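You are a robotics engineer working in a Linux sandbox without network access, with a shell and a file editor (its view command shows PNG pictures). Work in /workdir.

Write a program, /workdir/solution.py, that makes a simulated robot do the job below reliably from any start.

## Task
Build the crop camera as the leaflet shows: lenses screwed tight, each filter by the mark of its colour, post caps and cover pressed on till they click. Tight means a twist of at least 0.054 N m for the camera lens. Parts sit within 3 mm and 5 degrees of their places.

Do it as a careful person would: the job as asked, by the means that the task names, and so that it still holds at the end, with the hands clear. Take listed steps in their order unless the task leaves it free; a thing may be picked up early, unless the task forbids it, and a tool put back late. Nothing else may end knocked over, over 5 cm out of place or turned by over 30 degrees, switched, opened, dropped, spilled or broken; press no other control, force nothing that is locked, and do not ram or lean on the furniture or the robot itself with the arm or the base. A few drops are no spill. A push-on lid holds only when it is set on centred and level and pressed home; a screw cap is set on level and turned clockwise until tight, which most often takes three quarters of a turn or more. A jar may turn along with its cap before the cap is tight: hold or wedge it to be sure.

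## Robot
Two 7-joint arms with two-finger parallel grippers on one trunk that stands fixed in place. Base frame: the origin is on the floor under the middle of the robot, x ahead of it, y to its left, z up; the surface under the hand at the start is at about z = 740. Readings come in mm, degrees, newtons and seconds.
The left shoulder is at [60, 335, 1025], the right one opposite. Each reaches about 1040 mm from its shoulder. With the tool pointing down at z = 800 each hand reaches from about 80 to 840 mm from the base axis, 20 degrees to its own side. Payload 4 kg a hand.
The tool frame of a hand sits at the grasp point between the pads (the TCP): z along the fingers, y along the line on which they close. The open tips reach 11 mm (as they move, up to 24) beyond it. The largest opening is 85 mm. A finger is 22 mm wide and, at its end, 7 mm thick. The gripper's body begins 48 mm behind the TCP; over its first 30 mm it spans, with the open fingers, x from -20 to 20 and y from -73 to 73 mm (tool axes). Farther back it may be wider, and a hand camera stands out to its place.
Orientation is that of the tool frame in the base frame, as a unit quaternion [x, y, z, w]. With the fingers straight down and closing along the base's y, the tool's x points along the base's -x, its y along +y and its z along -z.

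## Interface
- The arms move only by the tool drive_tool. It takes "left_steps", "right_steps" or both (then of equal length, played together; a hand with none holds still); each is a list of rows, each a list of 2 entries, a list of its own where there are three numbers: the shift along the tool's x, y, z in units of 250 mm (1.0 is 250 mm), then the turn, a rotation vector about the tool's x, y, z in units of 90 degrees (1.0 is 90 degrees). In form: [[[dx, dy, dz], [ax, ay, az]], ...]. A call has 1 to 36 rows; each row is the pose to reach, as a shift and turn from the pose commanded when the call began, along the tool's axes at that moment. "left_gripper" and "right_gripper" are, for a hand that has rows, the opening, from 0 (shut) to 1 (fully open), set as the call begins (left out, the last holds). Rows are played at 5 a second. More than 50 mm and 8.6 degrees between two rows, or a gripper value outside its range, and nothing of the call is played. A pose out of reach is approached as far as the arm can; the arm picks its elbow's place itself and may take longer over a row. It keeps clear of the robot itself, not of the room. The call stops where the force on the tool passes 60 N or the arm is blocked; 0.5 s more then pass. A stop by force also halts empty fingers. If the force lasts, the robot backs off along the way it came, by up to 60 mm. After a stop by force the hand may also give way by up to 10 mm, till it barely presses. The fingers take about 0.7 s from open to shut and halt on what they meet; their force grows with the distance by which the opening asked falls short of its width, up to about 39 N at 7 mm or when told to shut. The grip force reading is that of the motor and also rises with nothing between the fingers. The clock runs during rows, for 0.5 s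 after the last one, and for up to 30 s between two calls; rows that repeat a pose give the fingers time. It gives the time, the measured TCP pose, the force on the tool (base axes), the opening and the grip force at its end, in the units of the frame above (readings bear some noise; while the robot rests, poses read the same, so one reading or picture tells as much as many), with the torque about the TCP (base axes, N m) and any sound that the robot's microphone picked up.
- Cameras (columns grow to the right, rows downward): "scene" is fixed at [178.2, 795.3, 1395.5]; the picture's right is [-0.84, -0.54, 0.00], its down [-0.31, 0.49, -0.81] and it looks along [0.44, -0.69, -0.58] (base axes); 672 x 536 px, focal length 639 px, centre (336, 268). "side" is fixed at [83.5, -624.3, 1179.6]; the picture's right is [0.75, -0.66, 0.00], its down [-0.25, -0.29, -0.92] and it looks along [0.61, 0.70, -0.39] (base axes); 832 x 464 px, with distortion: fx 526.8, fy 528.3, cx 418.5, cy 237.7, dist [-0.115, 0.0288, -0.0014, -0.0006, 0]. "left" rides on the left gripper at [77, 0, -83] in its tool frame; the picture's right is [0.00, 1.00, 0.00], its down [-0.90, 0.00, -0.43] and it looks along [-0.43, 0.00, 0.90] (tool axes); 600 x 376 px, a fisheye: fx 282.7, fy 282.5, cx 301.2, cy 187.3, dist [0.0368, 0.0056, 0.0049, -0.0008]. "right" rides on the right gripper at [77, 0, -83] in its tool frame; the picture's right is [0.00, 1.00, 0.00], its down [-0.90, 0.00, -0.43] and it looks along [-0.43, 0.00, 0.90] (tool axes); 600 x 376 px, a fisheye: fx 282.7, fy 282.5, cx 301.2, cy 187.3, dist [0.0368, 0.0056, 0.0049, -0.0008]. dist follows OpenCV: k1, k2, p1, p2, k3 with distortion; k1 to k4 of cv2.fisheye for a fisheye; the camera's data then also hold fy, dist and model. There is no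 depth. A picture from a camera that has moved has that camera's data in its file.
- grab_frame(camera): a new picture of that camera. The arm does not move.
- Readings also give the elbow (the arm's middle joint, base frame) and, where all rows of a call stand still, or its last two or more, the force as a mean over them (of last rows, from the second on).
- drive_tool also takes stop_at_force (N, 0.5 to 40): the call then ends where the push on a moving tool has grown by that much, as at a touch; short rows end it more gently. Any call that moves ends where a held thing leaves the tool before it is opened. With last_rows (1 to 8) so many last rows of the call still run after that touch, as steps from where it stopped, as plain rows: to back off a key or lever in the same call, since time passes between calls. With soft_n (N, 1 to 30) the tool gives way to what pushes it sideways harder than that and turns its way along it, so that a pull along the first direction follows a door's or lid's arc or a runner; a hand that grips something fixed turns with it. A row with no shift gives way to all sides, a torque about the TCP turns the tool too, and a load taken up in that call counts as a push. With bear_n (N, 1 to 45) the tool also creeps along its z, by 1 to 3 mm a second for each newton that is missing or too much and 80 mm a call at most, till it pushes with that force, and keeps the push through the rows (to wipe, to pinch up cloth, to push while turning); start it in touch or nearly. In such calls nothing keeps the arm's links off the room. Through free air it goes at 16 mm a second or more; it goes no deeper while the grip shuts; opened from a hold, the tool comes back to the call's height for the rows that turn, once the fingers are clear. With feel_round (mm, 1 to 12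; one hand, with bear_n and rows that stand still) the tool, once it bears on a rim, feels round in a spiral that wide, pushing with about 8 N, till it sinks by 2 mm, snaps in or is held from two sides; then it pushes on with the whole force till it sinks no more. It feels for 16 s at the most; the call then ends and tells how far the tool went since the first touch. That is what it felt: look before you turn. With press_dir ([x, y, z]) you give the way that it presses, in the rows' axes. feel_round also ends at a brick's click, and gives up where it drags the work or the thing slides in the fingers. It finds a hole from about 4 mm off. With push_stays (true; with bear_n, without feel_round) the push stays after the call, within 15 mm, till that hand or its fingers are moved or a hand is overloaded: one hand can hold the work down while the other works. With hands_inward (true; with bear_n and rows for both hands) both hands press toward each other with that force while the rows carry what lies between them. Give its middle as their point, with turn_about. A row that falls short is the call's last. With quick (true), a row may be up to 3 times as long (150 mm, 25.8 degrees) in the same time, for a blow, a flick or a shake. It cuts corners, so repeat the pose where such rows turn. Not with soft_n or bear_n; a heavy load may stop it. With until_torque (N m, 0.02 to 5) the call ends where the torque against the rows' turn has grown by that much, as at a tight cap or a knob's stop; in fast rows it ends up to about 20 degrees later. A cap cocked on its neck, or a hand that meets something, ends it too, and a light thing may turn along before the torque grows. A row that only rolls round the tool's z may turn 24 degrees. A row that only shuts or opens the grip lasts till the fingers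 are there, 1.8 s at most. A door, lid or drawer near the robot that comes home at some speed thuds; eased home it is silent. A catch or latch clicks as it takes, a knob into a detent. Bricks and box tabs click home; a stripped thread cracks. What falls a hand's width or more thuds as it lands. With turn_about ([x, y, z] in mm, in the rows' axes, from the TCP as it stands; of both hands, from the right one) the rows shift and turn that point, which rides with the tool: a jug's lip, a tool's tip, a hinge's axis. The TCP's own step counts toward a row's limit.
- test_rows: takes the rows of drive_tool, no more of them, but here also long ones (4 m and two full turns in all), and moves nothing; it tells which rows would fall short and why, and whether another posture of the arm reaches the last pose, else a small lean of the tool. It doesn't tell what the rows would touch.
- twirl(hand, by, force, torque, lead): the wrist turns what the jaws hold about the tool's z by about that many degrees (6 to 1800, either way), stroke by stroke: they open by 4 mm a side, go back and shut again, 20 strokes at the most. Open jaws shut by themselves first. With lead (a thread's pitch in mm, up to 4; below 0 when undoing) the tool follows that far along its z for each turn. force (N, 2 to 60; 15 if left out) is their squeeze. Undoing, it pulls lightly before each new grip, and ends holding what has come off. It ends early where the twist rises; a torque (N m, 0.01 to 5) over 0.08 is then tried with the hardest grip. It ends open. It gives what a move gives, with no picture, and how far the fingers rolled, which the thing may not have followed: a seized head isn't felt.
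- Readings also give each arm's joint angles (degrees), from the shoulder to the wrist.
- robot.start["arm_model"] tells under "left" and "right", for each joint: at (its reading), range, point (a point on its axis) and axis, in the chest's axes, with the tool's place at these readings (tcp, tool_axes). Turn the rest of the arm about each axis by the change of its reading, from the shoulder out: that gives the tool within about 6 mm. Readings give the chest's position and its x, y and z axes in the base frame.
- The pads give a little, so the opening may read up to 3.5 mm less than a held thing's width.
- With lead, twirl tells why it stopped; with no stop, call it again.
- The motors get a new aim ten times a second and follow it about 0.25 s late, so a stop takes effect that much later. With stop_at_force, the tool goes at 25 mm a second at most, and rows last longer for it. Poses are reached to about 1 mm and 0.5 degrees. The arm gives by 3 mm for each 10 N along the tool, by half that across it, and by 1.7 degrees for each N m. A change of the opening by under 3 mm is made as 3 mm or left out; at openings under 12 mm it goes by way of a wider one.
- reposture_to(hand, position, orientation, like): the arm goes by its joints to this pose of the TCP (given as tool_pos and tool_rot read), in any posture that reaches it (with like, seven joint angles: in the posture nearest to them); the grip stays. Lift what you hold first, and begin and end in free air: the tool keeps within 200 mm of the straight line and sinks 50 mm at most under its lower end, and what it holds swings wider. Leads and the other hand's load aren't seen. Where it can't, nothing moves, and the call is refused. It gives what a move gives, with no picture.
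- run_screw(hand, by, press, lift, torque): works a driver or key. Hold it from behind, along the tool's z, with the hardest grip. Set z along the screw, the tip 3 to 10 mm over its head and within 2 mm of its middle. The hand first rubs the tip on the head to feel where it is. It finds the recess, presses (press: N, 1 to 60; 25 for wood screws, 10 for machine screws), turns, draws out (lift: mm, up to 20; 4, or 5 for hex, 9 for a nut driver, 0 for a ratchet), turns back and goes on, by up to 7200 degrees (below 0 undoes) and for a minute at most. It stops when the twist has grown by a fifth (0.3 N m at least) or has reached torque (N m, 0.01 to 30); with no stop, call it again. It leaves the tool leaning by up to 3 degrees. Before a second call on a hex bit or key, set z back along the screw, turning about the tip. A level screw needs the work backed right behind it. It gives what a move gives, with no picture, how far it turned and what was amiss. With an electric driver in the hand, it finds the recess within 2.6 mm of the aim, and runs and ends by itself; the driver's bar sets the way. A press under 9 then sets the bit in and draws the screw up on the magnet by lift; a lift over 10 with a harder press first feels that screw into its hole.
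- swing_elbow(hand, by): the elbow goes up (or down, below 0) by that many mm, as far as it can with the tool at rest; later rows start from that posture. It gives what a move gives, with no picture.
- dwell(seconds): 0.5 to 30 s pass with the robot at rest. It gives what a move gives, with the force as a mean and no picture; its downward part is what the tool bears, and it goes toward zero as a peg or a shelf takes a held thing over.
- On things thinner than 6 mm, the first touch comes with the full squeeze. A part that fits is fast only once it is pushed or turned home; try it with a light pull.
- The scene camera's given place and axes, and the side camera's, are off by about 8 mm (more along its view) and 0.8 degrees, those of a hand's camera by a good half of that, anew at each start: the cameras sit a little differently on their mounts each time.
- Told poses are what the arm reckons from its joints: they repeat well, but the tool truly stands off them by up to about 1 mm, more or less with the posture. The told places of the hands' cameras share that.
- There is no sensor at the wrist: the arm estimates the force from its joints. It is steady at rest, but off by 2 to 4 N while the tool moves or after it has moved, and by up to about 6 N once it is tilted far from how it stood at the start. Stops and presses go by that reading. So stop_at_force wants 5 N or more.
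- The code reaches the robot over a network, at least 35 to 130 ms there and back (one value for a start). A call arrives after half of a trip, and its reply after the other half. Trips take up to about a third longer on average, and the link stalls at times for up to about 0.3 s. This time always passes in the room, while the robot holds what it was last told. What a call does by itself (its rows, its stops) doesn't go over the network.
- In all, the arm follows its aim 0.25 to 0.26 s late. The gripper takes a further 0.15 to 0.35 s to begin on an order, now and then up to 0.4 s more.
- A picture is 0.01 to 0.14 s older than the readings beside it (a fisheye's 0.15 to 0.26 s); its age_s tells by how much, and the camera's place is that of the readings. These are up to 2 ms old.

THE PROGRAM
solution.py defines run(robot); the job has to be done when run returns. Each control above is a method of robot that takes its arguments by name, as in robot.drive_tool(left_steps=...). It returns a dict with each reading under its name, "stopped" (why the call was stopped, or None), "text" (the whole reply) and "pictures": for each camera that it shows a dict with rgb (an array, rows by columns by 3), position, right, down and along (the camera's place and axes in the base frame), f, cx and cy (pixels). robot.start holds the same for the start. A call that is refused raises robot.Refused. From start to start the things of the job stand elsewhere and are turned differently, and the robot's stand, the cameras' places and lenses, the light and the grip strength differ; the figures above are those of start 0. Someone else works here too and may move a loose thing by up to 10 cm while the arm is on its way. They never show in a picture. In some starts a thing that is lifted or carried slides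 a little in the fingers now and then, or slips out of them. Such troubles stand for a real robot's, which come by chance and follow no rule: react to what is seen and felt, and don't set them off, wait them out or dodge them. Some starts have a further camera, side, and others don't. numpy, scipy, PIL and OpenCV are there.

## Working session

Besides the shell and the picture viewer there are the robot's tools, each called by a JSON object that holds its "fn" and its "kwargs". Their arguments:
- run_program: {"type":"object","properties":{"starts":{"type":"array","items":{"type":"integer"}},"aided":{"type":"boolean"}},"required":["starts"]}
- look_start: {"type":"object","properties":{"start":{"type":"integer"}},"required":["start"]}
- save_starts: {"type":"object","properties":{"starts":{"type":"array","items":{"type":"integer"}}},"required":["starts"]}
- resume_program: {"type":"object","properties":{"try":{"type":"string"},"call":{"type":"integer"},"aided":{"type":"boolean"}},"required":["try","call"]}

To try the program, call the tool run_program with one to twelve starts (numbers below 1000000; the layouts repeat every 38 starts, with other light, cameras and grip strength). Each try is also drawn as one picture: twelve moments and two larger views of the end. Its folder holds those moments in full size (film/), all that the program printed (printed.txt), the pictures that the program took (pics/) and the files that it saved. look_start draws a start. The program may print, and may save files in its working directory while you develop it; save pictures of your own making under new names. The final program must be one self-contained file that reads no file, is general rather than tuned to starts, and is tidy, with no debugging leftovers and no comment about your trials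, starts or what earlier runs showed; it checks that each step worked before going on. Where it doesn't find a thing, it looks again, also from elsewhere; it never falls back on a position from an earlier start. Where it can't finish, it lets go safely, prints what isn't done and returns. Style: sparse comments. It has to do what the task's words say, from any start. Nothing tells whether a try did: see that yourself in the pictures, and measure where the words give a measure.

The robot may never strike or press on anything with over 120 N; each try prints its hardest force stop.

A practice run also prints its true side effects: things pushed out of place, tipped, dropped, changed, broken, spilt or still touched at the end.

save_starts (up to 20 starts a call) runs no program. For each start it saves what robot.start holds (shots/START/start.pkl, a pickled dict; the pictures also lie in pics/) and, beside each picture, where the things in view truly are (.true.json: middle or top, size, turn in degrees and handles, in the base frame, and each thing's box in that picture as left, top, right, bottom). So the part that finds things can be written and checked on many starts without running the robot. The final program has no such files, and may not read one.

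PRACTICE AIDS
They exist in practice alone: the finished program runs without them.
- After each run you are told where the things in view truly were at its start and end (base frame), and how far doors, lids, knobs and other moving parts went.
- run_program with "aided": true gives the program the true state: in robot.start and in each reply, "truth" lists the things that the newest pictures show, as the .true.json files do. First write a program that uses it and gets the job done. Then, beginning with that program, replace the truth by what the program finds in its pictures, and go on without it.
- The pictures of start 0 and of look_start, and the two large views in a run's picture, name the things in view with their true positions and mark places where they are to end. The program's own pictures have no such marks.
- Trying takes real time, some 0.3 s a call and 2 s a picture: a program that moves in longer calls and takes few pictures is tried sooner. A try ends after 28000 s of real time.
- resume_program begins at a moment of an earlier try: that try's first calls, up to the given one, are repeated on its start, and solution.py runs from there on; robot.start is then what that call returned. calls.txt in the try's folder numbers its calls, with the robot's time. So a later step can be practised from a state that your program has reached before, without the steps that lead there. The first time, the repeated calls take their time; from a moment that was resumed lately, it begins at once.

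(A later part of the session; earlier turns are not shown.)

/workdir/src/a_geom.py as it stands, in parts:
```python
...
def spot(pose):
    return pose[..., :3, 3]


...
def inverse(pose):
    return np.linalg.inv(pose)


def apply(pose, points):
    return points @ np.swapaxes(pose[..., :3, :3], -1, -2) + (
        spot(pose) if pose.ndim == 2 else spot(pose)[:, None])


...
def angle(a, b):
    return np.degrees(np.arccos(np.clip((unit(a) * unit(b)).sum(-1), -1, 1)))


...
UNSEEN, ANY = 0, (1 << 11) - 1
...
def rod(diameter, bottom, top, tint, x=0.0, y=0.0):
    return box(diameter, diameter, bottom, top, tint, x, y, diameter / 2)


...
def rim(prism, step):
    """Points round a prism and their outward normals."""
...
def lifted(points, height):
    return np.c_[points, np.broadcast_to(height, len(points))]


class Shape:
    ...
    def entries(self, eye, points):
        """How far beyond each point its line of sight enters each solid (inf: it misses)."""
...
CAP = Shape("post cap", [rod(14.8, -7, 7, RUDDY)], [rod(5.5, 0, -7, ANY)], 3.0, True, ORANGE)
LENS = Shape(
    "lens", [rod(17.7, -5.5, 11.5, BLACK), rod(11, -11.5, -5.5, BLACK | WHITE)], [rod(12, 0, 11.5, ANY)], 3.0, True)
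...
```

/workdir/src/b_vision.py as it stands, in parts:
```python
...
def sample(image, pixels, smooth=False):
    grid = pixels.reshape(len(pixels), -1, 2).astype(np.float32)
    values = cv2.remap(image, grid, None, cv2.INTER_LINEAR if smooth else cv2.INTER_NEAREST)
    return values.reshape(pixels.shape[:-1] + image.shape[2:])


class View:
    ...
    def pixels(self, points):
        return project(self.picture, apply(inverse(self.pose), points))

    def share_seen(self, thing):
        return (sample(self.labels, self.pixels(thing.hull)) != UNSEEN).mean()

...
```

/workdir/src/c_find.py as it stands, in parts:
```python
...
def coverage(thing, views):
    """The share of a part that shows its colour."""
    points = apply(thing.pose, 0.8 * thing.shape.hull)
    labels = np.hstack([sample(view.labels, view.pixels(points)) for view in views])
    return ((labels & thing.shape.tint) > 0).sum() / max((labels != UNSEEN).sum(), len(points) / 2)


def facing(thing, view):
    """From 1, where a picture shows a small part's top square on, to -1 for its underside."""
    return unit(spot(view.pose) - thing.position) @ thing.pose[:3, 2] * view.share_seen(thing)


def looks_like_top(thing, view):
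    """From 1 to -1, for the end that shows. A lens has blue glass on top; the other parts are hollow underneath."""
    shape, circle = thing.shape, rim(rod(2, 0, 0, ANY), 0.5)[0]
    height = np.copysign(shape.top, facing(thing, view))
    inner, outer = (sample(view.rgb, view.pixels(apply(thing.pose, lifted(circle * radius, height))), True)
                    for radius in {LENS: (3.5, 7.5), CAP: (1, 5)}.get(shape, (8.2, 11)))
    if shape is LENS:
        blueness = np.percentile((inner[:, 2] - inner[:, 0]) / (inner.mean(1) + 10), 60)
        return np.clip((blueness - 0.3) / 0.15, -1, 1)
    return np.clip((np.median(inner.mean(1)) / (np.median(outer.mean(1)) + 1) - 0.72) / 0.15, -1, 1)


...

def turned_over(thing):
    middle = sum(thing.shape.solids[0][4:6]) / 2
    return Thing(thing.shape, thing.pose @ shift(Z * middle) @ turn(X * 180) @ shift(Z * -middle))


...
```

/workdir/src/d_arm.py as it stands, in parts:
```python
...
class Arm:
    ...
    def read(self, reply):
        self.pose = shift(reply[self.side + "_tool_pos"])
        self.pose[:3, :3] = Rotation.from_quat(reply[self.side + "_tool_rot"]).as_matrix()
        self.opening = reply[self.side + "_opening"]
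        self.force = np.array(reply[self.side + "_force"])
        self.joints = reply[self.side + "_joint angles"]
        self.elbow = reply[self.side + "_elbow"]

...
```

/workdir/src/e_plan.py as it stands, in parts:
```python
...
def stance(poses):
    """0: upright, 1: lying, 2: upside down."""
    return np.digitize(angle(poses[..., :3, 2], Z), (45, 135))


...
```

```bash
cd /workdir; sed -n 1,300p src/f_job.py
```

```text
# ---------------------------------------------------------------- the job

STOCK = {COVER: 1, RACK: 1, BOARD: 1, MOUNT: 1, TRAY: 1, **dict.fromkeys(FILTERS.values(), 1), CAP: 2, LENS: 4}
OUTLOOKS = ((0, 12, 490, 230), (90, 15, 600, 300), (180, 20, 720, 260))


def apart(a, b):
    """How far two poses differ, with a degree counted as a millimetre."""
    return norm(spot(a) - spot(b)) + np.degrees(np.arccos(np.clip(
        ((a[..., :3, :3] * b[..., :3, :3]).sum((-1, -2)) - 1) / 2, -1, 1)))


class Job:
    def __init__(self, robot):
        self.arms = [Arm(robot, side) for side in ("left", "right")]
        self.busy = None
        self.built, self.loose = [], []
        self.on_table = None

    @property
    def frame(self):
        return self.built[1].pose

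    def things(self, without=None):
        return [thing for thing in self.built + self.loose if thing is not without]

    def known(self, shape):
        return [thing for thing in self.loose if thing.shape is shape]

    def missing(self, shape):
        return STOCK[shape] - sum(thing.shape is shape for thing in self.things())

    def terrain(self, skip=None):
        return Terrain(self.things(), skip, TABLE if self.built else TABLE + 60)

    def use(self, arm):
        if self.busy not in (None, arm):
            self.park(self.busy)
        self.busy = arm
        return arm

    def park(self, arm):
        place = np.array([380, 450 * arm.sign, 1000])
        twist = np.clip(arm.twist(arm.aim), -120, 120)
        arm.travel(at(place, down(heading(place - arm.shoulder) + 180 + twist)), self.terrain())

    def nearest_arm(self, point):
        return self.use(min(self.arms, key=lambda arm: max(norm(point - arm.shoulder), 700) - (arm is self.busy)))

    # looking

    def look_around(self, round_=0):
        views = []
        for arm in sorted(self.arms, key=lambda arm: arm is not self.busy):
            for yaw, pitch, x, y in OUTLOOKS:
                attitude = down(arm.sign * (yaw + 20 * (round_ % 2)), pitch)
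                eye = np.array([x, y * arm.sign, 1060]) - (round_ % 3) * np.array([15, 60 * arm.sign, 20])
                self.use(arm).travel(at(eye - spot(attitude @ CAMERA), attitude), self.terrain(), 85)
                views.append((arm, arm.look()))
        return views

    def look_at(self, arm, point, height, twist, slant=0):
        terrain = self.terrain()
        self.use(arm).travel(arm.overlook(point, height, twist, slant, terrain), terrain, 85)
        return arm.look()

    def look_closely(self, arm, part, twist):
        """A part that lies on its side is seen aslant, so that one of its ends shows."""
        if not lying(part):
            return self.look_at(arm, part.position, 145 if part.shape.round else 190, np.clip(twist, -140, 140))
        along = wrap(2 * (heading(part.pose[:, 2]) - heading(part.position - arm.shoulder))) / 2
        twist = min((along - 180, along, along + 180), key=lambda turned: abs(turned - twist) + 999 * (abs(turned) > 140))
        return self.look_at(arm, part.position, 130, twist, 32)

    def get_bearings(self, round_):
        """Finds the jig, calibrates both hand cameras on it and then finds everything else."""
        self.built, self.loose = [], []
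        for arm in self.arms:
            arm.offset = np.eye(4)
        taken = self.look_around(round_)
        views = [view for _, view in taken]
        self.on_table = table_top(views)
        jig = find_long(JIG, views, [], self.on_table)
        if not jig:
            raise Trouble("the jig is not found")
        if jig.pose[:2, 1] @ jig.position[:2] < 0:
            jig.pose = jig.pose @ turn(Z * 180)
        self.loose = [thing for thing in [find_leaflet(views)] if thing]
        for arm in sorted(self.arms, key=lambda arm: arm is not self.busy):
            twists = np.array([110, 0, -110]) * np.copysign(1, arm.twist(arm.aim))
            close = [self.look_at(arm, jig.position, height, twist) for height, twist in zip((230, 190, 220), twists)]
            arm.offset, jig = camera_offset(close + [view for owner, view in taken if owner is arm], jig)
            note("calibrated", arm.side, spot(arm.offset), turn_of(arm.offset), jig)  # dev
            taken += [(arm, view) for view in close]
        self.built = [jig, Thing(BACK, jig.pose)]
        self.take_stock([View(view.picture, view.tool, view.opening, arm.offset) for arm, view in taken])

    def take_stock(self, views, area=BENCH_AREA):
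        """Searches the pictures for the things whose place is not known."""
        for shape in STOCK:
            missing = self.missing(shape)
            if missing > 0 and shape.round:
                self.loose += find_small(shape, views, self.things(), self.on_table, missing, area)
            elif missing > 0:
                self.loose += [thing for thing in [find_long(shape, views, self.things(), self.on_table, area)] if thing]
        note("stock", *self.loose)  # dev

    def search_work(self, shape, views):
        """Looks on top of the work for a part that is missing, or that only seems to lie beside the work."""
        rival = None if self.missing(shape) else self.known(shape)[-1]
        if rival and (rival.quality > 0.6 or not rival.near(self.built[1], 20)):
            return
        for found in find_perched(shape, views, self.things(rival), self.frame):
            if not rival or found.near(rival, 10) and found.quality > rival.quality:
                self.loose = [thing for thing in self.loose if thing is not rival] + [found]
                note("fallen", found, views=views)  # dev

    def update(self, things, views):
        """Measures things anew and forgets those that are gone."""
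        for thing in things:
            again = remeasure(thing, nearest_views(views, thing, 2), self.things(thing))
            note("update", again, views=views)  # dev
            if again.quality > 0.25:
                thing.pose, thing.quality = again.pose, again.quality
            else:
                self.loose.remove(thing)

    def survey(self, round_):
        views = [view for _, view in self.look_around(round_)]
        self.update([thing for thing in self.loose if thing.shape in STOCK], views)
        self.take_stock(views)

    def search(self, arm, point, shape):
        """Looks round a point from two sides for a part, and for whatever else is missing."""
        twist = np.clip(arm.twist(arm.aim), -140, 140)
        views = [self.look_at(arm, point, 240, turned) for turned in (twist, twist - np.copysign(100, twist))]
        self.update([thing for thing in self.loose if thing.shape in LEAD and norm(thing.position - point) < 160
                     and max(view.share_seen(thing) for view in views) > 0.9], views)
        self.take_stock(views, (point[:2] - 280, point[:2] + 280))
        if self.built[0].near(Thing(shape, shift(point)), 30):
            self.search_work(shape, views)

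    def inspect(self, arm, part, views):
        """Takes a close look at a part and its neighbours; if it has gone, searches round about."""
        self.update([thing for thing in self.loose if thing is part or (
            thing.shape in LEAD and thing.near(part, 40) and views[0].share_seen(thing) > 0.9)], views)
        note("evidence", evidence(part, views[0], self.things()))  # dev
        if part in self.loose and evidence(part, views[0], self.things()) < 0.17:
            self.loose.remove(part)
        if part not in self.loose:
            self.search(arm, part.position, part.shape)
            raise Trouble(f"the {part.shape.name} is not where it was")

    def measure_work(self, view, load=()):
        """Finds the camera under construction again, as this arm sees it."""
        for group, play in ((self.built, 2.5), (self.built[1:], 0.4)):
            result = fit(group, [view], (play, play, 0.2, 0.05, 0.05, play / 5), self.things() + list(load), 2 + play)
            if result.quality > 0.25:
                motion = on_jig(result.motion @ self.frame) @ inverse(self.frame)
                for thing in group:
                    thing.pose = motion @ thing.pose
            note("work", result.quality, result.count, Thing(JIG, self.frame))  # dev
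        note(draw=self.built, views=[view], others=self.things() + list(load))  # dev

    def measure_load(self, arm, view):
        if arm.opening < arm.width - 4:
            raise Trouble(f"the {arm.load.shape.name} slipped out")
        found = find_load(arm.load.moved(view.tool), view, self.things())
        note("load", found, "change", spot(inverse(view.tool) @ found.pose) - arm.load.position, views=[view])  # dev
        if found.quality > 0.3:
            arm.load = found.moved(inverse(view.tool))
        return arm.load.moved(view.tool)

    # handling

    def plan_grasp(self, parts, seat, preference):
        """The part and grasp that lead to the seat, or else to a better place on the table."""
        plans = []
        for detour, part in product((0, 5), parts):
            if min((plan[0] for plan in plans), default=np.inf) > 6 or not detour:
                terrain = self.terrain(part)
                goals = (table_goals(part, terrain, self.on_table, self.arms) if detour
                         else seat_goals(part.shape, self.frame @ seat))
                grasp = choose_grasp(self.arms, part, goals, terrain, preference)
                plans.append((grasp.cost + detour - part.quality, part, grasp))
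                note("plan", detour, grasp.cost, grasp.arm and grasp.arm.side, grasp.pose)  # dev
        cost, part, grasp = min(plans, key=lambda plan: plan[0])
        if not np.isfinite(cost):
            self.loose = [thing for thing in self.loose if thing not in parts]
            raise Trouble(f"no way to take the {part.shape.name}")
        return part, grasp

    def approach(self, parts, seat):
        """Brings a hand over one of the parts, having looked at that part from two places."""
        part, grasp = self.plan_grasp(parts, seat, lambda arm, poses: 0.5 * (arm is not self.busy))
        overview = axis = None
        for _ in range(7):
            if not overview or lying(part) and abs(part.pose[:3, 2] @ axis) < 0.8:
                axis = part.pose[:3, 2]
                overview = self.look_closely(grasp.arm, part, grasp.arm.twist(grasp.pose))
                self.inspect(grasp.arm, part, [overview])
                continue
            first = grasp
            _, grasp = self.plan_grasp([part], seat, lambda other, poses: 3 * (other is not first.arm) + np.minimum(
                np.maximum(apart(poses, first.pose) - 20, 0) / 15, 3))
            before, arm = part.pose, self.use(grasp.arm)
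            terrain = self.terrain()
            arm.travel(arm.in_reach(terrain.hover(grasp.pose, grasp.opening)), terrain, 85)
            self.inspect(arm, part, [arm.look(), overview])
            if norm(part.position - spot(before)) < 3 and angle(part.pose[:3, 2], before[:3, 2]) < 7:
                pivot = swing(before[:3, 2], part.pose[:3, 2]) if part.shape.round else part.pose @ inverse(before)
                motion = turn(Z * turn_of(pivot)[2]) @ shift(-spot(before))
                return part, grasp._replace(pose=shift(part.position[:2], before[2, 3]) @ motion @ grasp.pose)
        raise Trouble(f"cannot get over the {part.shape.name}")

    def pick(self, parts, seat):
        part, (_, arm, goal, width, opening) = self.approach(parts, seat)
        self.loose.remove(part)
        arm.grip(opening)
        arm.move(raised(goal, 22), 15, rest=1)
        if arm.creep(goal) > 2.5:
            raise Trouble(f"the fingers do not get down round the {part.shape.name}")
        arm.grip(0)
        if not -3.5 < arm.opening - width < (2.5 if part.shape.round else 7):
            arm.grip(opening)
            raise Trouble(f"the {part.shape.name} is not in the fingers")
        flush = arm.opening < width + 0.7 and not part.shape.round
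        arm.load = Thing(part.shape, squared(part.shape, inverse(arm.pose) @ part.pose, 30 if flush else 9))
        arm.width = width
        arm.drive([raised(goal, height) for height in (4, 9, 16, 26, 38, 38, 38)])
        self.measure_load(arm, arm.look())
        return arm

    def choose(self, arm, goals):
        terrain = self.terrain()
        for leeway in (0, 1.2):
            cost, goal = choose_goal(arm, arm.load.shape, arm.load.pose, arm.width, goals, terrain, arm.aim, leeway=leeway)
            if goal is not None:
                break
        note("goal", cost, goal @ inverse(arm.load.pose) if goal is not None else None)  # dev
        return goal

    def let_go(self, arm):
        """Opens and draws back. Returns the part where it was left."""
        part, arm.load = arm.load.moved(arm.pose), None
        arm.grip(arm.width + (7 if arm.width < 40 else 14))
        arm.drive(arm.line([raised(arm.aim, 45)], 10))
        return part

    def put_down(self, arm):
        for _ in range(3):
            goal = self.choose(arm, table_goals(arm.load.moved(arm.aim), self.terrain(), self.on_table, self.arms))
            if goal is None:
                raise Trouble(f"nowhere to put the {arm.load.shape.name}")
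            hover = shift(Z * 20) @ goal @ inverse(arm.load.pose)
            arm.travel(hover, self.terrain())
            self.measure_load(arm, arm.look())
            if apart(shift(Z * 20) @ goal @ inverse(arm.load.pose), hover) < 12:
                break
        arm.move(shift(Z * 15) @ goal @ inverse(arm.load.pose))
        arm.creep(shift(Z * -8) @ goal @ inverse(arm.load.pose), 5)
        part = self.let_go(arm)
        note("DETOUR", part.shape.name)  # dev
        part.handled = True
        self.loose.append(part)

    def line_up(self, arm, seat):
        """Brings the held part just over its seat. Returns the tool's pose with the part seated, or None."""
        shape = arm.load.shape
        for _ in range(4):
            goal = self.choose(arm, seat_goals(shape, self.frame @ seat))
            if goal is None:
                return None
            local = inverse(self.frame) @ goal

            def tool(height):
                return shift(Z * height) @ self.frame @ local @ inverse(arm.load.pose)

            arm.travel(tool(LEAD[shape] + 22), self.terrain())
            for height in (LEAD[shape] + 6, LEAD[shape] + 4):
                before = tool(0)
                view = arm.look()
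                self.measure_work(view, [self.measure_load(arm, view)])
                if apart(tool(0), before) > 10:
                    break
                arm.move(tool(height), 10, rest=2)
            else:
                return tool(0)
        raise Trouble(f"the {shape.name} does not stay put in the fingers")

    def set_in(self, arm, seat):
        """Lowers the held part into its seat, unless the grip does not allow that."""
        shape = arm.load.shape
        slack = {LENS: 0.7, COVER: 3}.get(shape, 2.2)
        for _ in range(2):
            tool = self.line_up(arm, seat)
            if tool is None:
                return False
```

```bash
cd /workdir; sed -n 301,540p src/f_job.py; cat src/z_dev.py
```

```text
            for force in (6, 11):
                arm.creep(shift(Z * -5) @ tool, force, 2)
                note("down", arm.pose[2, 3] - tool[2, 3])  # dev
                if arm.pose[2, 3] - tool[2, 3] < slack:
                    return True
            caught = arm.feel(3, 12)
            note("felt", spot(arm.pose) - spot(tool))  # dev
            # A lens that has found its thread would take the mount along if it were drawn back.
            allowance = 9 if shape is LENS else 5 if caught else slack
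            if arm.pose[2, 3] - tool[2, 3] < allowance and norm(arm.pose[:2, 3] - tool[:2, 3]) < 6:
                return True
            arm.move(shift(Z * (LEAD[shape] + 22)) @ at(spot(arm.pose), tool), 8)
        raise Trouble(f"the {shape.name} does not go in")

    def check_seat(self, arm, part):
        """Makes sure by sight that a part sits where it should; one that is a little cocked is pressed down."""
        arm.move(arm.aim, opening=85, rest=4)
        view, twist = arm.look(), np.clip(arm.twist(arm.aim), -140, 140)
        for turned in (twist, twist - np.copysign(90, twist), None):
            self.measure_work(view)
            found = refine(part, [view], (2, 2, 2, 3, 3, 2), self.things(part), 4)
            if part.shape.round:
                found.quality *= likeness(found, [view]) * (facing(part, view) > 0.45)
            note("check", found, found.position - part.position, facing(part, view), views=[view])  # dev
            if found.quality > (0.3 if part.shape.round else 0.2) and norm(found.position - part.position) < 4:
                if angle(found.pose[:3, 2], Z) < (12 if part.shape is LENS else 4):
                    return True
                self.press(arm, part, 12)
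            note("UNSURE")  # dev
            if turned is not None:
                view = self.look_at(arm, part.position, 150, turned)
        return False

    def recover(self):
        """Gets the working hand clear and empty, and looks for what it may have lost."""
        arm = self.busy
        arm.aim = arm.pose
        lost = arm.load and arm.opening < arm.width - 4
        if lost:
            lost, arm.load = arm.load.moved(arm.pose), None
        if not arm.load:
            arm.grip(arm.opening + 6)
        if arm.pose[2, 3] < TABLE + 110:
            arm.move(arm.in_reach(raised(arm.pose, 40)), 12)
        if arm.load:
            self.put_down(arm)
        if lost:
            self.search(arm, np.r_[lost.position[:2], TABLE], lost.shape)

    def persist(self, step, tries):
        """Runs a step until it works."""
        for round_ in range(tries):
            try:
                if round_:
                    self.recover()
                return step(round_)
            except Trouble as trouble:
                note("TROUBLE", str(trouble))  # dev
                last = trouble
        raise last

    # the steps

    def locate(self, shape, round_):
        """Looks over the whole table, and then on top of the work, for parts of a kind."""
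        self.survey(round_)
        if self.missing(shape):
            self.search(self.nearest_arm(spot(self.frame)), spot(self.frame), shape)

    def bring(self, shape, seat):
        """Brings a part of that kind to a seat, by way of the table if it has to be turned or taken anew."""
        for _ in range(4):
            if not self.known(shape):
                raise Trouble(f"the {shape.name} is not found")
            for part in self.known(shape):
                if norm(part.position - spot(self.frame @ seat)) < 3 and angle(part.pose[:3, 2], Z) < 6 and shape.round:
                    self.loose.remove(part)
                    return
            arm = self.pick(self.known(shape), seat)
            if self.set_in(arm, seat):
                self.let_go(arm)
                return
            self.put_down(arm)
        raise Trouble(f"no grip is found that brings the {shape.name} to its place")

    def fit_part(self, shape, place):
        seat = shift(place, 0, SEATS[shape][0])

        def attempt(round_):
            if round_ % 4 == 3 or round_ and self.missing(shape) or not self.known(shape):
                self.locate(shape, round_)
            self.bring(shape, seat)
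            part = Thing(shape, self.frame @ seat)
            self.built.append(part)
            if not self.check_seat(self.busy, part):
                self.reject(part)
                raise Trouble(f"the {shape.name} does not sit in its place")
            return part

        return self.persist(attempt, 9)

    def reject(self, part):
        self.built.remove(part)
        self.search(self.busy, part.position, part.shape)

    def fit_lens(self, port):
        def attempt(round_):
            lens = self.fit_part(LENS, port)
            try:
                self.tighten(lens)
            except Trouble:
                self.recover()
                self.reject(lens)
                raise

        self.persist(attempt, 2)

    def press(self, arm, part, force):
        """Presses on a part with the shut fingertips, up to that force or until something clicks."""
        twist = np.clip(arm.twist(arm.aim), -140, 140)
        pose = arm.upright(part.position + Z * part.shape.top, twist, 0)
        arm.travel(shift(Z * 20) @ pose, self.terrain(), 0)
        arm.creep(shift(Z * -6) @ pose, step=2)
        push = arm.force[2] - 1
        while not arm.clicked and arm.force[2] - push < force and arm.pose[2, 3] > pose[2, 3] - 8:
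            arm.move(shift(Z * -3.5) @ arm.aim, 1.5, rest=1)
        arm.move(shift(Z * 25) @ pose, 8)

    def press_home(self, part):
        def attempt(round_):
            if not any(arm.clicked for arm in self.arms):
                self.press(self.nearest_arm(part.position), part, 50)
            if not any(arm.clicked for arm in self.arms):
                raise Trouble(f"the {part.shape.name} does not click")

        self.persist(attempt, 3)
        part.pose = part.pose @ shift(Z * np.diff(SEATS[part.shape]))
        for arm in self.arms:
            arm.clicked = False

    def tighten(self, lens):
        """Runs a lens down its thread in long strokes, then twists it tight."""
        strokes = [0, 1, 2, 3]

        def attempt(round_):
            arm = self.nearest_arm(lens.position)

            def pose(twist, depth):
                tip = apply(self.frame, inverse(self.frame)[:3] @ lens.pose[:, 3] * (1, 1, 0)) + Z * (SEATS[LENS][0] + 2 - depth)
                return arm.upright(tip, twist, 18)

            def slant(twist):
                """How far the fingers are from closing across the mount, where they have most room."""
                return abs(wrap(2 * (yaw_of(pose(twist, 0)) - heading(self.frame[:, 0])))) / 2

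            start = min(range(100, 156, 5), key=lambda twist: sum(50 < slant(twist - k) < 76 for k in (0, 255)))
            arm.travel(shift(Z * 30) @ pose(start, 0), self.terrain(), 50)
            self.measure_work(arm.look())
            arm.move(shift(Z * 14) @ pose(start, 0), opening=24, rest=3)
            while strokes:
                self.take_lens(arm, pose(start, 0.7 * strokes.pop(0)))
                arm.spin(255, 0.7)
                arm.grip(23)
                arm.move(shift(Z * 12) @ arm.aim)
                if strokes:
                    arm.spin(-255)
            last = min(range(-70, 111, 5), key=lambda twist: slant(twist - 40))
            for _ in range(6):
                arm.spin(wrap(arm.twist(arm.aim)) - last)
                self.take_lens(arm, pose(last, 2.8), None)
                reply = arm.call("twirl", hand=arm.side, by=80, force=15, torque=0.15, lead=1)
                arm.aim = arm.pose
                arm.move(shift(Z * 14) @ arm.aim)
                if "rose to the torque" in reply["text"]:
                    return
            raise Trouble("a lens does not come tight")

        self.persist(attempt, 3)
        lens.pose = lens.pose @ shift(Z * np.diff(SEATS[LENS]))

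    @staticmethod
    def take_lens(arm, pose, squeeze=15.5):
        arm.move(shift(Z * 12) @ pose)
        if arm.creep(pose, 8, 4) > 3:
            raise Trouble("the fingers do not get down round a lens")
        if squeeze:
            arm.grip(squeeze)
            if abs(arm.opening - LENS.width) > 1.3:
                arm.grip(26)
                raise Trouble("a lens is not in the fingers")

    def read_bands(self, board):
        """The colour of the board's mark at each port."""
        def attempt(round_):
            arm = self.nearest_arm(board.position)
            twist = np.clip(arm.twist(arm.aim) + 70 * round_ * -np.sign(arm.twist(arm.aim)), -140, 140)
            view = self.look_at(arm, board.position, 170, twist)
            self.measure_work(view)
            marks = read_marks(board, [view])
            order = max(permutations(range(4)), key=lambda rows: marks[rows, range(4)].sum())
            note("marks", marks.round(2).tolist(), order)  # dev
            if np.sort(marks[order, range(4)])[1] < 0.3:
                raise Trouble("the colour marks cannot be read")
            return [list(BANDS.values())[row] for row in order]

        return self.persist(attempt, 4)

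    def build(self, todo):
        self.persist(self.get_bearings, 4)
        bands = self.read_bands(self.fit_part(BOARD, 0))
        todo.remove("board")
        self.fit_part(MOUNT, 0)
        todo.remove("lens mount")
        for post in POSTS:
            self.press_home(self.fit_part(CAP, post))
        todo.remove("post caps")
        for port in PORTS:
            self.fit_lens(port)
        todo.remove("lenses")
        for port, tint in zip(PORTS, bands):
            self.fit_part(FILTERS[tint], port)
        todo.remove("filters")
        self.press_home(self.fit_part(COVER, 0))
        todo.remove("cover")


def run(robot):
    job = Job(robot)
    todo = ["board", "lens mount", "post caps", "lenses", "filters", "cover"]
    try:
        job.build(todo)
    except Trouble as trouble:
        print(f"Stopped: {trouble}. Not done: {', '.join(todo)}.")
    try:
        if todo:
            job.recover()
        job.park(job.busy)
    except Trouble as trouble:
        print(f"The hand could not be cleared: {trouble}.")


# ---- development logging
import pickle, time, traceback, os
np.set_printoptions(precision=1, suppress=True, linewidth=220)
_D = dict(n=0, shots=[], truth=[], draws=[], t=0, log=None, job=None, events=[])


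LIMIT = 1700
DROPS = False


def _log(*a):
    if _D["log"] is None:
        _D["log"] = open("log.txt", "w")
    print(*a, file=_D["log"], flush=True)


def _f(v, k=1):
    return ",".join("%.*f" % (k, a) for a in np.ravel(v))


def _thing(th):
    key = {"board": "board", "lens mount": "mount", "cover": "cover", "post cap": "cap", "lens": "camera lens", "jig": "back"}.get(
        th.shape.name, "filter" if "filter" in th.shape.name else "??")
    c = apply(th.pose, np.array([0, 0, 4.7 if th.shape is BOARD else 18 if th.shape is JIG else 0]))
    ts = sorted([t for t in _D["truth"] if key in t["name"]], key=lambda t: norm(c - t["centre"]))
    s = "<%s q%.2f %s t%.0f y%.0f" % (th.shape.name, th.quality, _f(c), angle(th.pose[:3, 2], Z),
                                     heading(-th.pose[:, 2] if th.shape.round else th.pose[:, 0]))
    if ts:
        s += " | ERR %s t%d y%d" % (_f(c - ts[0]["centre"]), ts[0]["tilt"], ts[0]["yaw"])
    return s + ">"


def _fmt(a):
    if isinstance(a, Thing):
        return _thing(a)
    if isinstance(a, np.ndarray) and a.shape == (4, 4):
        return "[%s yaw %.0f tilt %.0f roll %.0f]" % (_f(spot(a)), yaw_of(a), angle(a[:3, 2], -Z), np.degrees(np.arcsin(a[2, 1])))
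    if isinstance(a, np.ndarray):
        return _f(a, 2)
    return "%.2f" % a if isinstance(a, float) else str(a)


def note(*a, views=None, draw=None, others=()):
    if a:
        _log("   ", ("\n      " if a[0] == "stock" else " ").join(_fmt(x) for x in a), "S%d" % (len(_D["shots"]) - 1) if views else "")
        if a[0] in ("TROUBLE", "UNSURE", "DETOUR"):
            _D["events"].append("#%d %s" % (_D["n"], " ".join(a)))
    draw = draw or [x for x in a if isinstance(x, Thing)]
    if (views or a[:1] == ("stock",)) and draw:
        pack = lambda ts: [(t.shape.name, t.pose.copy(), t.quality) for t in ts]
        _D["draws"].append(dict(shot=len(_D["shots"]) - 1, tag=a[0] if a else "work", things=pack(draw),
                                others=pack([o for o in (others or _D["job"].things()) if o not in draw])))


_call = Arm.call


def _logged(self, name, **kw):
    _D["n"] += 1
    try:
        r = _call(self, name, **kw)
    except Trouble as e:
        _log("#%d" % _D["n"], self.side[0], name, "REFUSED", e)
        raise
    _D["t"] = r["time"]
    if r["time"] > LIMIT:
        raise RuntimeError("time limit")
    extra = [l.split("; the commanded")[0].replace("the force on the tool changed by as much as was asked", "force") for l in r["text"].split("\n")
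             if not any(k in l for k in ("_tool_pos", "_tool_rot", "_force:", "_torque:", "_opening:", "joint angles", "_elbow", "chest ",
                                         "mean force", "finger_force", "allow a turn", "time:", "truth", "so far"))]
    _D["low"] = min(_D.get("low", 9999), self.elbow[2])
    who = [f.name for f in traceback.extract_stack()[:-1] if f.name not in ("drive", "call", "play")][-2:]
    _log("#%d %.0fs" % (_D["n"], r["time"]), self.side[0], "/".join(who), len(kw.get(self.side + "_steps", [])), _fmt(self.pose), "F", _f(self.force, 0),
         "op", self.opening, "q %s e%.0f" % (_f(self.joints, 0), self.elbow[2]) if who[-1] in ("travel", "spin") else "",
         "T%.2f" % r[self.side + "_torque"][2] if who[-1] == "spin" or name == "twirl" else "", extra or "")
    return r


def _look(self):
    _D["n"] += 1
    r = self.robot.grab_frame(camera=self.side)
    tr = r.get("truth") or []
    names = [(t["name"], np.array(t["centre"])) for t in tr]
    _D["truth"] = tr
    _D["shots"].append(dict(pic=r["pictures"][self.side], p=spot(self.pose), R=self.pose[:3, :3], op=self.opening, q=self.joints,
                            truth=tr, hand=self.side, off=self.offset, n=_D["n"], tag=traceback.extract_stack()[-2].name))
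    return View(r["pictures"][self.side], self.pose, self.opening, self.offset)


Arm.call = _logged
Arm.look = _look
_init = Job.__init__


def _job_init(self, robot):
    _init(self, robot)
    _D["job"] = self


Job.__init__ = _job_init
_run = run
_drive, _fit_part = Arm.drive, Job.fit_part


def _dropping(self, poses, opening=None, **options):
    names = [f.name for f in traceback.extract_stack()]
    if _D.get("drop") and self.load and names[-3:-1] == ["line_up", "travel"] and "put_down" not in names:
        left = norm(spot(np.array(poses)) - spot(poses[-1]))
        k = int(np.argmax(left <= _D.pop("drop")))
        if k > 1:
            _drive(self, poses[:k - 1])
        _drive(self, poses[max(k - 1, 0):k + 2], self.opening + 15)
        self.grip(0)
        raise Trouble("DROP " + self.load.shape.name)
    return _drive(self, poses, opening, **options)


def _fit_dropping(self, shape, place):
    rng = _D.setdefault("rng", np.random.default_rng(int(abs(self.frame[:2, 3].sum() * 1000))))
    if rng.random() < (DROPS[0] if shape.round else DROPS[1]):
        _D["drop"] = rng.uniform(1, 70)
    return _fit_part(self, shape, place)


def _collect(self, todo):
    self.persist(self.get_bearings, 4)
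    steps = [(BOARD, 0), (MOUNT, 0)] + [(CAP, p) for p in POSTS] + [(LENS, p) for p in PORTS] + list(zip(FILTERS.values(), PORTS)) + [(COVER, 0)]
    persist = self.persist
    self.persist = lambda step, tries: persist(step, min(tries, 4))
    for shape, place in steps:
        try:
            part = self.fit_part(shape, place)
            if shape in (CAP, COVER):
                self.press_home(part)
        except Trouble as e:
            note("TROUBLE", "SKIPPED " + shape.name)
            if shape in (BOARD, MOUNT):
                return
            self.recover()


if DROPS:
    Arm.drive, Job.fit_part, Job.build = _dropping, _fit_dropping, _collect


def run(robot):
    t0 = time.time()
    try:
        _run(robot)
    except Exception:
        _log(traceback.format_exc())
        print(traceback.format_exc()[-150:])
    finally:
        for s in _D["shots"]:
            s["pic"] = dict(s["pic"], rgb=cv2.imencode(".png", s["pic"]["rgb"])[1])
        pickle.dump(dict(shots=_D["shots"], draws=_D["draws"]), open("shots.pkl", "wb"))
        _log("END sim %.0f real %.0f cpu %.0f elbow %.0f" % (_D["t"], time.time() - t0, time.process_time(), _D.get("low", 0)), _D["events"])
```

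```bash
cd /workdir; ls tools runs | head -120; cat tools/build.py tools/bs.py tools/bc.py tools/t12.py tools/bl.py
```

```text
runs:
003_start0
004_start0
005_start0
006_start0
007_start0
008_start0
009_start0
010_start0
011_start0
012_start0
013_start38
013_start39
013_start40
013_start41
013_start42
013_start43
014_start0
014_start4
014_start6
015_start0
015_start4
015_start6
016_start0
016_start4
016_start6
017_start0
017_start15
017_start4
018_start0
018_start15
018_start21
018_start3
018_start33
018_start4
019_start12
019_start13
019_start17
019_start19
019_start26
019_start29
019_start7
019_start9
020_start1
020_start10
020_start11
020_start14
020_start16
020_start18
020_start2
020_start20
020_start22
020_start33
020_start5
020_start8
021_start23
021_start24
021_start25
021_start27
021_start28
021_start30
021_start31
021_start32
021_start34
021_start35
021_start36
021_start37

tools:
bad.py
bc.py
bd.py
bdv.py
bl.py
bs.py
build.py
bv.py
c1.py
c2.py
c3.py
c4.py
c5.py
crop.py
dr.py
drops.py
dv.py
ed.py
ev.sh
g1.py
g2.py
g3.py
g4.py
g5.py
hz.py
k1.py
lg.sh
mkchk.py
mkload.py
mkset.py
mont.py
s1.py
s2.py
seats.py
sh.py
t1.py
t10.py
t11.py
t12.py
t2.py
t3.py
t4.py
t5.py
t6.py
t7.py
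t8.py
t9.py
truths.py
vis.py
import sys,glob
final='final' in sys.argv
s=''.join(open(f).read() for f in sorted(glob.glob('/workdir/src/[a-y]_*.py')))
if final: s=''.join(l for l in s.splitlines(True) if not l.rstrip().endswith('# dev'))
else:
    s+=open('/workdir/src/z_dev.py').read()
    for a in sys.argv[1:]:
        import re;s=re.sub(r'(?m)^%s = .*$'%a.split('=')[0],a.replace('=',' = ',1),s)
compile(s,'solution.py','exec')
open('/workdir/solution.py','w').write(s)
print(len(s.splitlines()),'lines')
# bs.py kind [prefix] : benchmark of settle_small
exec(open('/workdir/tools/dr.py').read().split("if __name__")[0])
from multiprocessing import Pool
cv2.setNumThreads(1)
def cases(f,kind):
    P=pickle.load(open(f,'rb'));V={}
    for k,c in enumerate(P['cases']):
        if kind not in c['name']: continue
        for i in c['idx']:
            if i not in V: V[i]=mkview(P['shots'][i],P['shots'][i]['off'])
        yield k,c,[V[i] for i in c['idx']]
def job(a):
    f,kind=a;out=[]
    for k,c,views in cases(f,kind):
        rng=np.random.default_rng(k);t=c['truth'];others=unpack(c['others'])
        th=settle_small(SH[c['name']],np.array(t['centre'][:2])+rng.normal(0,1.5,2),views,others)
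        out.append(dict(id='%s:%d'%(c['run'][1:].replace('_start','s'),k),f=f,k=k,q=th.quality,tilt=angle(th.pose[:3,2],Z),tt=t['tilt'],e=th.position-t['centre'],n=len(views),z=t['centre'][2],pose=th.pose,name=c['name']))
    return out
if __name__=='__main__':
    kind=sys.argv[1];t0=time.time()
    with Pool(2) as p: R=sum(p.map(job,[(f,kind) for f in sorted(glob.glob('/workdir/exp/small_%s*.pkl'%(sys.argv[2] if len(sys.argv)>2 else '')))],1),[])
    pickle.dump(R,open(f'/workdir/exp/bs_{kind}.pkl','wb'))
    bad=[r for r in R if abs(r['tilt']-r['tt'])>25 or norm(r['e'])>4.5]
    good=[r for r in R if not any(r is b for b in bad)]
    print(kind,len(R),'cases, bad',len(bad),'%.0fs'%(time.time()-t0))
    for st,name in ((0,'up'),(1,'lying'),(2,'down')):
        q=np.array([r['q'] for r in good if np.digitize(r['tt'],(45,135))==st])
        if len(q): print(name,len(q),'q pct',np.percentile(q,[0,2,10,50,90]).round(2),'<.25:',(q<.25).sum())
    print('; '.join('%s q%.2f t%.0f/%d e%.0f n%d z%d'%(r['id'],r['q'],r['tilt'],r['tt'],norm(r['e']),r['n'],r['z']) for r in bad))
exec(open('/workdir/tools/dr.py').read().split("if __name__")[0])
C=pickle.load(open('/workdir/exp/checks.pkl','rb'));R={}
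for c in C:
    sh=SH[c['name']]
    if not sh.round: continue
    v=mkview(c['shot'],c['shot']['off']);others=unpack(c['others']);fr=[t for t in others if t.shape is BACK][0].pose
    u,_,z=apply(inverse(fr),spot(c['seat']))
    for p in (POSTS if sh is CAP else PORTS):
        if p<u-2: continue
        part=Thing(sh,fr@shift(p,0,z))
        if v.share_seen(part)<0.9: continue
        t=min(c['truth'],key=lambda t:norm(part.position-t['centre']),default=None)
        there=t is not None and norm(part.position-t['centre'])<5.5 and t['tilt']<20
        if p>u+2 and there: continue
        f=refine(part,[v],(2,2,2,3,3,2),others,4);l=likeness(f,[v]);off=norm(f.position-part.position)
        R.setdefault((sh.name.split()[-1],there),[]).append((f.quality*l*(off<4),f.quality,l,off,looks_like_top(f,v),c['id'],p))
for k,L in sorted(R.items()):
    L.sort(reverse=not k[1]);print(k,len(L),np.percentile([x[0] for x in L],[0,10,50,90,100]).round(2));print('   ','; '.join('%.2f(q%.2f l%.2f d%.1f top%.1f) %s %d'%x for x in L[:6]))
exec(open('/workdir/tools/bs.py').read().split("if __name__=='__main__':\n    kind")[0])
R=pickle.load(open('/workdir/exp/bs_lens.pkl','rb'));by={};F=[]
for r in R: by.setdefault(r['f'],{})[r['k']]=r
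def feat(th,v,kind):
    eye=apply(inverse(th.pose),spot(v.pose));a=heading(eye)+np.array([-30,-15,0,15,30])
    pts=np.array([(5.5*np.cos(t),5.5*np.sin(t),z) for t in np.radians(a) for z in(-7,-8,-9,-10)])
    pts=pts[LENS.entries(eye,pts)[:,0]>0]
    if len(pts)<5 or v.share_seen(th)<0.9: return
    c=sample(v.rgb,v.pixels(apply(th.pose,pts)),True)
    body=sample(v.rgb,v.pixels(apply(th.pose,np.array([(8.8*np.cos(t),8.8*np.sin(t),z) for t in np.radians(a) for z in(-2,1,4,7)]))),True)
    F.append((kind,facing(th,v),np.median((c[:,2]-c[:,0])/(c.mean(1)+10)),np.median(c.mean(1)),np.median(body.mean(1))))
for f in by:
    for k,c,views in cases(f,'lens'):
        r=by[f][k]
        if abs(r['tilt']-r['tt'])<25 and norm(r['e'])<3 and 45<r['tt']<135:
            th=Thing(LENS,r['pose'])
            for v in views: feat(th,v,0);feat(turned_over(th),v,1)
im=np.full((760,1500,3),255,np.uint8)
for kind,f,b,li,lb in F:
    for pane,(y) in enumerate((li/160,li/(lb+1)/4)):
        p=(int(pane*750+150+b*450),int(740-min(y,1)*720))
        (cv2.drawMarker(im,p,(255,0,255) if f<-0.3 else (0,0,255),cv2.MARKER_TILTED_CROSS,7) if kind else cv2.circle(im,p,3,(0,140,0) if f<0.3 else (200,120,0),-1))
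for pane in(0,1):
    for b in(0,.3,.6,.9): cv2.putText(im,str(b),(int(pane*750+150+b*450),755),0,.45,0)
    for y in(.25,.5,.75): cv2.putText(im,str(y*(160,4)[pane]),(pane*750+5,int(740-y*720)),0,.45,0)
cv2.imwrite('/workdir/v/a.png',im)
exec(open('/workdir/tools/dr.py').read().split("if __name__")[0])
C=pickle.load(open('/workdir/exp/loads.pkl','rb'));ims=[];R={}
for k,c in enumerate(C):
    if sys.argv[1:] and c['id'] not in sys.argv: continue
    v=mkview(c['shot'],c['shot']['off']);th=Thing(SH[c['name']],c['pose']);others=unpack(c['others']);pads=v.tool@shift(Z*18)
    for kind,m in(('still',np.eye(4)),('slid',shift(Z*5)),('swung',pads@turn(Y*8*(-1)**k)@inverse(pads))):
        f=find_load(th.moved(m),v,others)
        if f.quality<=0.3: f=Thing(th.shape,m@th.pose,f.quality)
        R.setdefault((c['name'],kind),[]).append((norm(f.hull-th.hull).max(),f.quality,c['id']))
        if kind=='still' and sys.argv[1:]:
            g=refine(th,[v],np.ones(6)*0.3,others,2);ims.append(overlay(v,[g],others,size=(600,376),full=True,text='%s q%.2f/%.2f'%(c['id'],g.quality,f.quality)))
for k,L in sorted(R.items()):
    L.sort(reverse=True);print(k,len(L),'err',np.percentile([x[0] for x in L],[50,80,95]).round(1),'q',np.percentile([x[1] for x in L],[0,10,50]).round(2),'; '.join('%.1f q%.2f %s'%x for x in L[:5]))
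if ims: save('/workdir/v/a.png',tile(ims,3))
```

```bash
cd /workdir; export OMP_NUM_THREADS=1 OPENBLAS_NUM_THREADS=1; cp -r src src_021; cat > /tmp/e.py <<'EOF'
exec(open('tools/ed.py').read())
s=open('src/c_find.py').read()
a=s.index('def looks_like_top');b=s.index('def turned_over')
new='''def colour_at(thing, view, points):
    """The brightness and the blueness at some points of a part."""
    rgb = sample(view.rgb, view.pixels(apply(thing.pose, points)), True)
    return np.median(rgb.mean(1)), np.percentile((rgb[:, 2] - rgb[:, 0]) / (rgb.mean(1) + 10), 55)


def end_signs(thing, view):
    """Signs of whether a small part is the other way round: how well each shows, and its verdict from 0 to 1."""
    shape, side = thing.shape, facing(thing, view)
    circle = rim(rod(2, 0, 0, ANY), 0.5)[0]
    (inner, blueness), (outer, _) = (colour_at(thing, view, lifted(circle * radius, np.copysign(shape.top, side)))
                                     for radius in {LENS: (3.5, 7.5), CAP: (1, 5)}.get(shape, (8.2, 11)))
    # Caps and filters are hollow underneath; a lens has blue glass on top and a grey thread below.
    if shape is not LENS:
        return [(abs(side) * 4 - 1, np.sign(side) * (0.72 - inner / (outer + 1)) / 0.15)]
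    signs = [(side * 4 - 1, (0.16 - blueness) / 0.08)]
    eye = apply(inverse(thing.pose), spot(view.pose))
    thread = np.vstack([lifted(5.5 * circle[angle(circle, eye[:2]) < 45], z) for z in range(-10, -6)])
    thread = thread[LENS.entries(eye, thread)[:, 0] > 0]
    if stance(thing.pose) and len(thread) > 4 and view.share_seen(thing) > 0.9:
        level, blueness = colour_at(thing, view, thread)
        signs.append((1, max((abs(blueness) - 0.2) / 0.1, (40 - level) / 6, (level - 135) / 15)))
    return signs


def likeness(thing, views):
    """A factor for how well a small part's colour and ends show where they should."""
    weights, verdicts = np.clip([sign for view in views for sign in end_signs(thing, view)], 0, 1).T
    return min(1, coverage(thing, views) / 0.7) ** 2 * (1 - 0.6 * weights @ verdicts / max(weights.sum(), 1))


'''
open('src/c_find.py','w').write(s[:a]+new+s[b:])
EOF
python3 /tmp/e.py; cat tools/ed.py; sed -i 's/looks_like_top(f,v)/end_signs(f,v)[0][1]/' tools/bc.py; python3 tools/build.py; python3 tools/bs.py lens; python3 tools/bc.py
```

```text
def sub(f,a,b,n=1):
    f='/workdir/src/'+f if '/' not in f else f
    s=open(f).read(); assert s.count(a)>=1,(f,a); assert n==0 or s.count(a)==1,('many',f,a); open(f,'w').write(s.replace(a,b))
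def between(f,a,b,new):
    f='/workdir/src/'+f if '/' not in f else f
    s=open(f).read(); i=s.index(a); j=s.index(b,i+1) if b else len(s); open(f,'w').write(s[:i]+new+s[j:])
2020 lines
lens 613 cases, bad 4 153s
up 211 q pct [0.16 0.54 0.59 0.7  0.82] <.25: 1
lying 385 q pct [0.   0.4  0.5  0.61 0.72] <.25: 1
down 13 q pct [0.48 0.49 0.5  0.6  0.71] <.25: 0
19s12:48 q0.12 t90/0 e5 n2 z785; 19s7:20 q0.29 t90/0 e3 n1 z751; 20s14:11 q0.39 t95/90 e5 n1 z749; 20s14:13 q0.39 t90/0 e5 n2 z754
('cap', np.False_) 55 [0.   0.   0.   0.   0.12]
    0.12(q0.27 l0.45 d3.7 top-1.1) 20s1:S170 86; 0.00(q0.27 l0.80 d4.9 top-2.4) 20s1:S172 86; 0.00(q0.25 l0.96 d4.2 top-2.3) 20s1:S171 86; 0.00(q0.23 l0.00 d2.5 top-1.9) 19s13:S39 86; 0.00(q0.22 l0.00 d3.1 top-1.6) 20s1:S139 86; 0.00(q0.22 l0.00 d3.9 top-1.9) 21s24:S30 86
('cap', True) 72 [0.43 0.7  0.78 0.83 0.86]
    0.43(q0.43 l1.00 d0.7 top-1.7) 20s14:S30 -86; 0.62(q0.62 l1.00 d0.8 top-1.9) 19s9:S51 86; 0.62(q0.62 l1.00 d0.2 top-1.9) 20s16:S30 -86; 0.63(q0.63 l1.00 d0.4 top-2.2) 20s1:S139 -86; 0.63(q0.63 l1.00 d0.8 top-2.0) 19s12:S65 86; 0.66(q0.66 l1.00 d0.5 top-2.1) 20s2:S73 86
('filter', np.False_) 183 [0.   0.   0.   0.   0.26]
    0.26(q0.26 l1.00 d1.8 top-1.8) 19s12:S210 57; 0.24(q0.24 l1.00 d2.3 top-2.8) 19s26:S179 57; 0.23(q0.23 l1.00 d1.4 top-0.2) 19s12:S194 57; 0.19(q0.29 l0.65 d3.8 top-1.6) 19s7:S195 -57; 0.12(q0.31 l0.39 d3.7 top-0.9) 19s19:S130 -19; 0.02(q0.23 l0.07 d1.9 top-1.7) 19s12:S151 19
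('filter', True) 119 [0.38 0.69 0.77 0.82 0.85]
    0.38(q0.68 l0.55 d1.7 top-2.2) 20s16:S83 -19; 0.57(q0.57 l1.00 d0.5 top-1.6) 18s3:S87 19; 0.57(q0.57 l1.00 d2.6 top-1.8) 19s7:S210 -19; 0.62(q0.62 l1.00 d1.4 top-1.6) 18s3:S81 -19; 0.64(q0.64 l1.00 d0.9 top-1.6) 21s28:S95 -19; 0.65(q0.65 l1.00 d2.0 top-2.2) 19s9:S179 -19
('lens', np.False_) 207 [0.   0.04 0.08 0.16 0.58]
    0.58(q0.58 l1.00 d3.5 top-4.0) 19s29:S144 19; 0.40(q0.40 l1.00 d1.3 top-2.9) 19s7:S125 -19; 0.32(q0.42 l0.75 d1.9 top1.9) 21s28:S49 19; 0.31(q0.31 l1.00 d1.8 top12.1) 18s21:S46 19; 0.25(q0.35 l0.72 d3.1 top11.9) 19s13:S103 57; 0.25(q0.62 l0.40 d2.0 top2.5) 21s36:S69 57
('lens', True) 139 [0.09 0.44 0.59 0.72 0.87]
    0.09(q0.56 l0.17 d1.5 top-1.2) 18s21:S46 -57; 0.17(q0.64 l0.26 d0.9 top-0.5) 19s19:S113 57; 0.25(q0.58 l0.43 d0.4 top0.1) 20s10:S77 57; 0.28(q0.37 l0.75 d2.4 top-1.4) 21s35:S67 57; 0.30(q0.36 l0.84 d3.7 top-1.8) 19s9:S154 57; 0.31(q0.39 l0.80 d1.1 top-3.3) 18s4:S83 57
```

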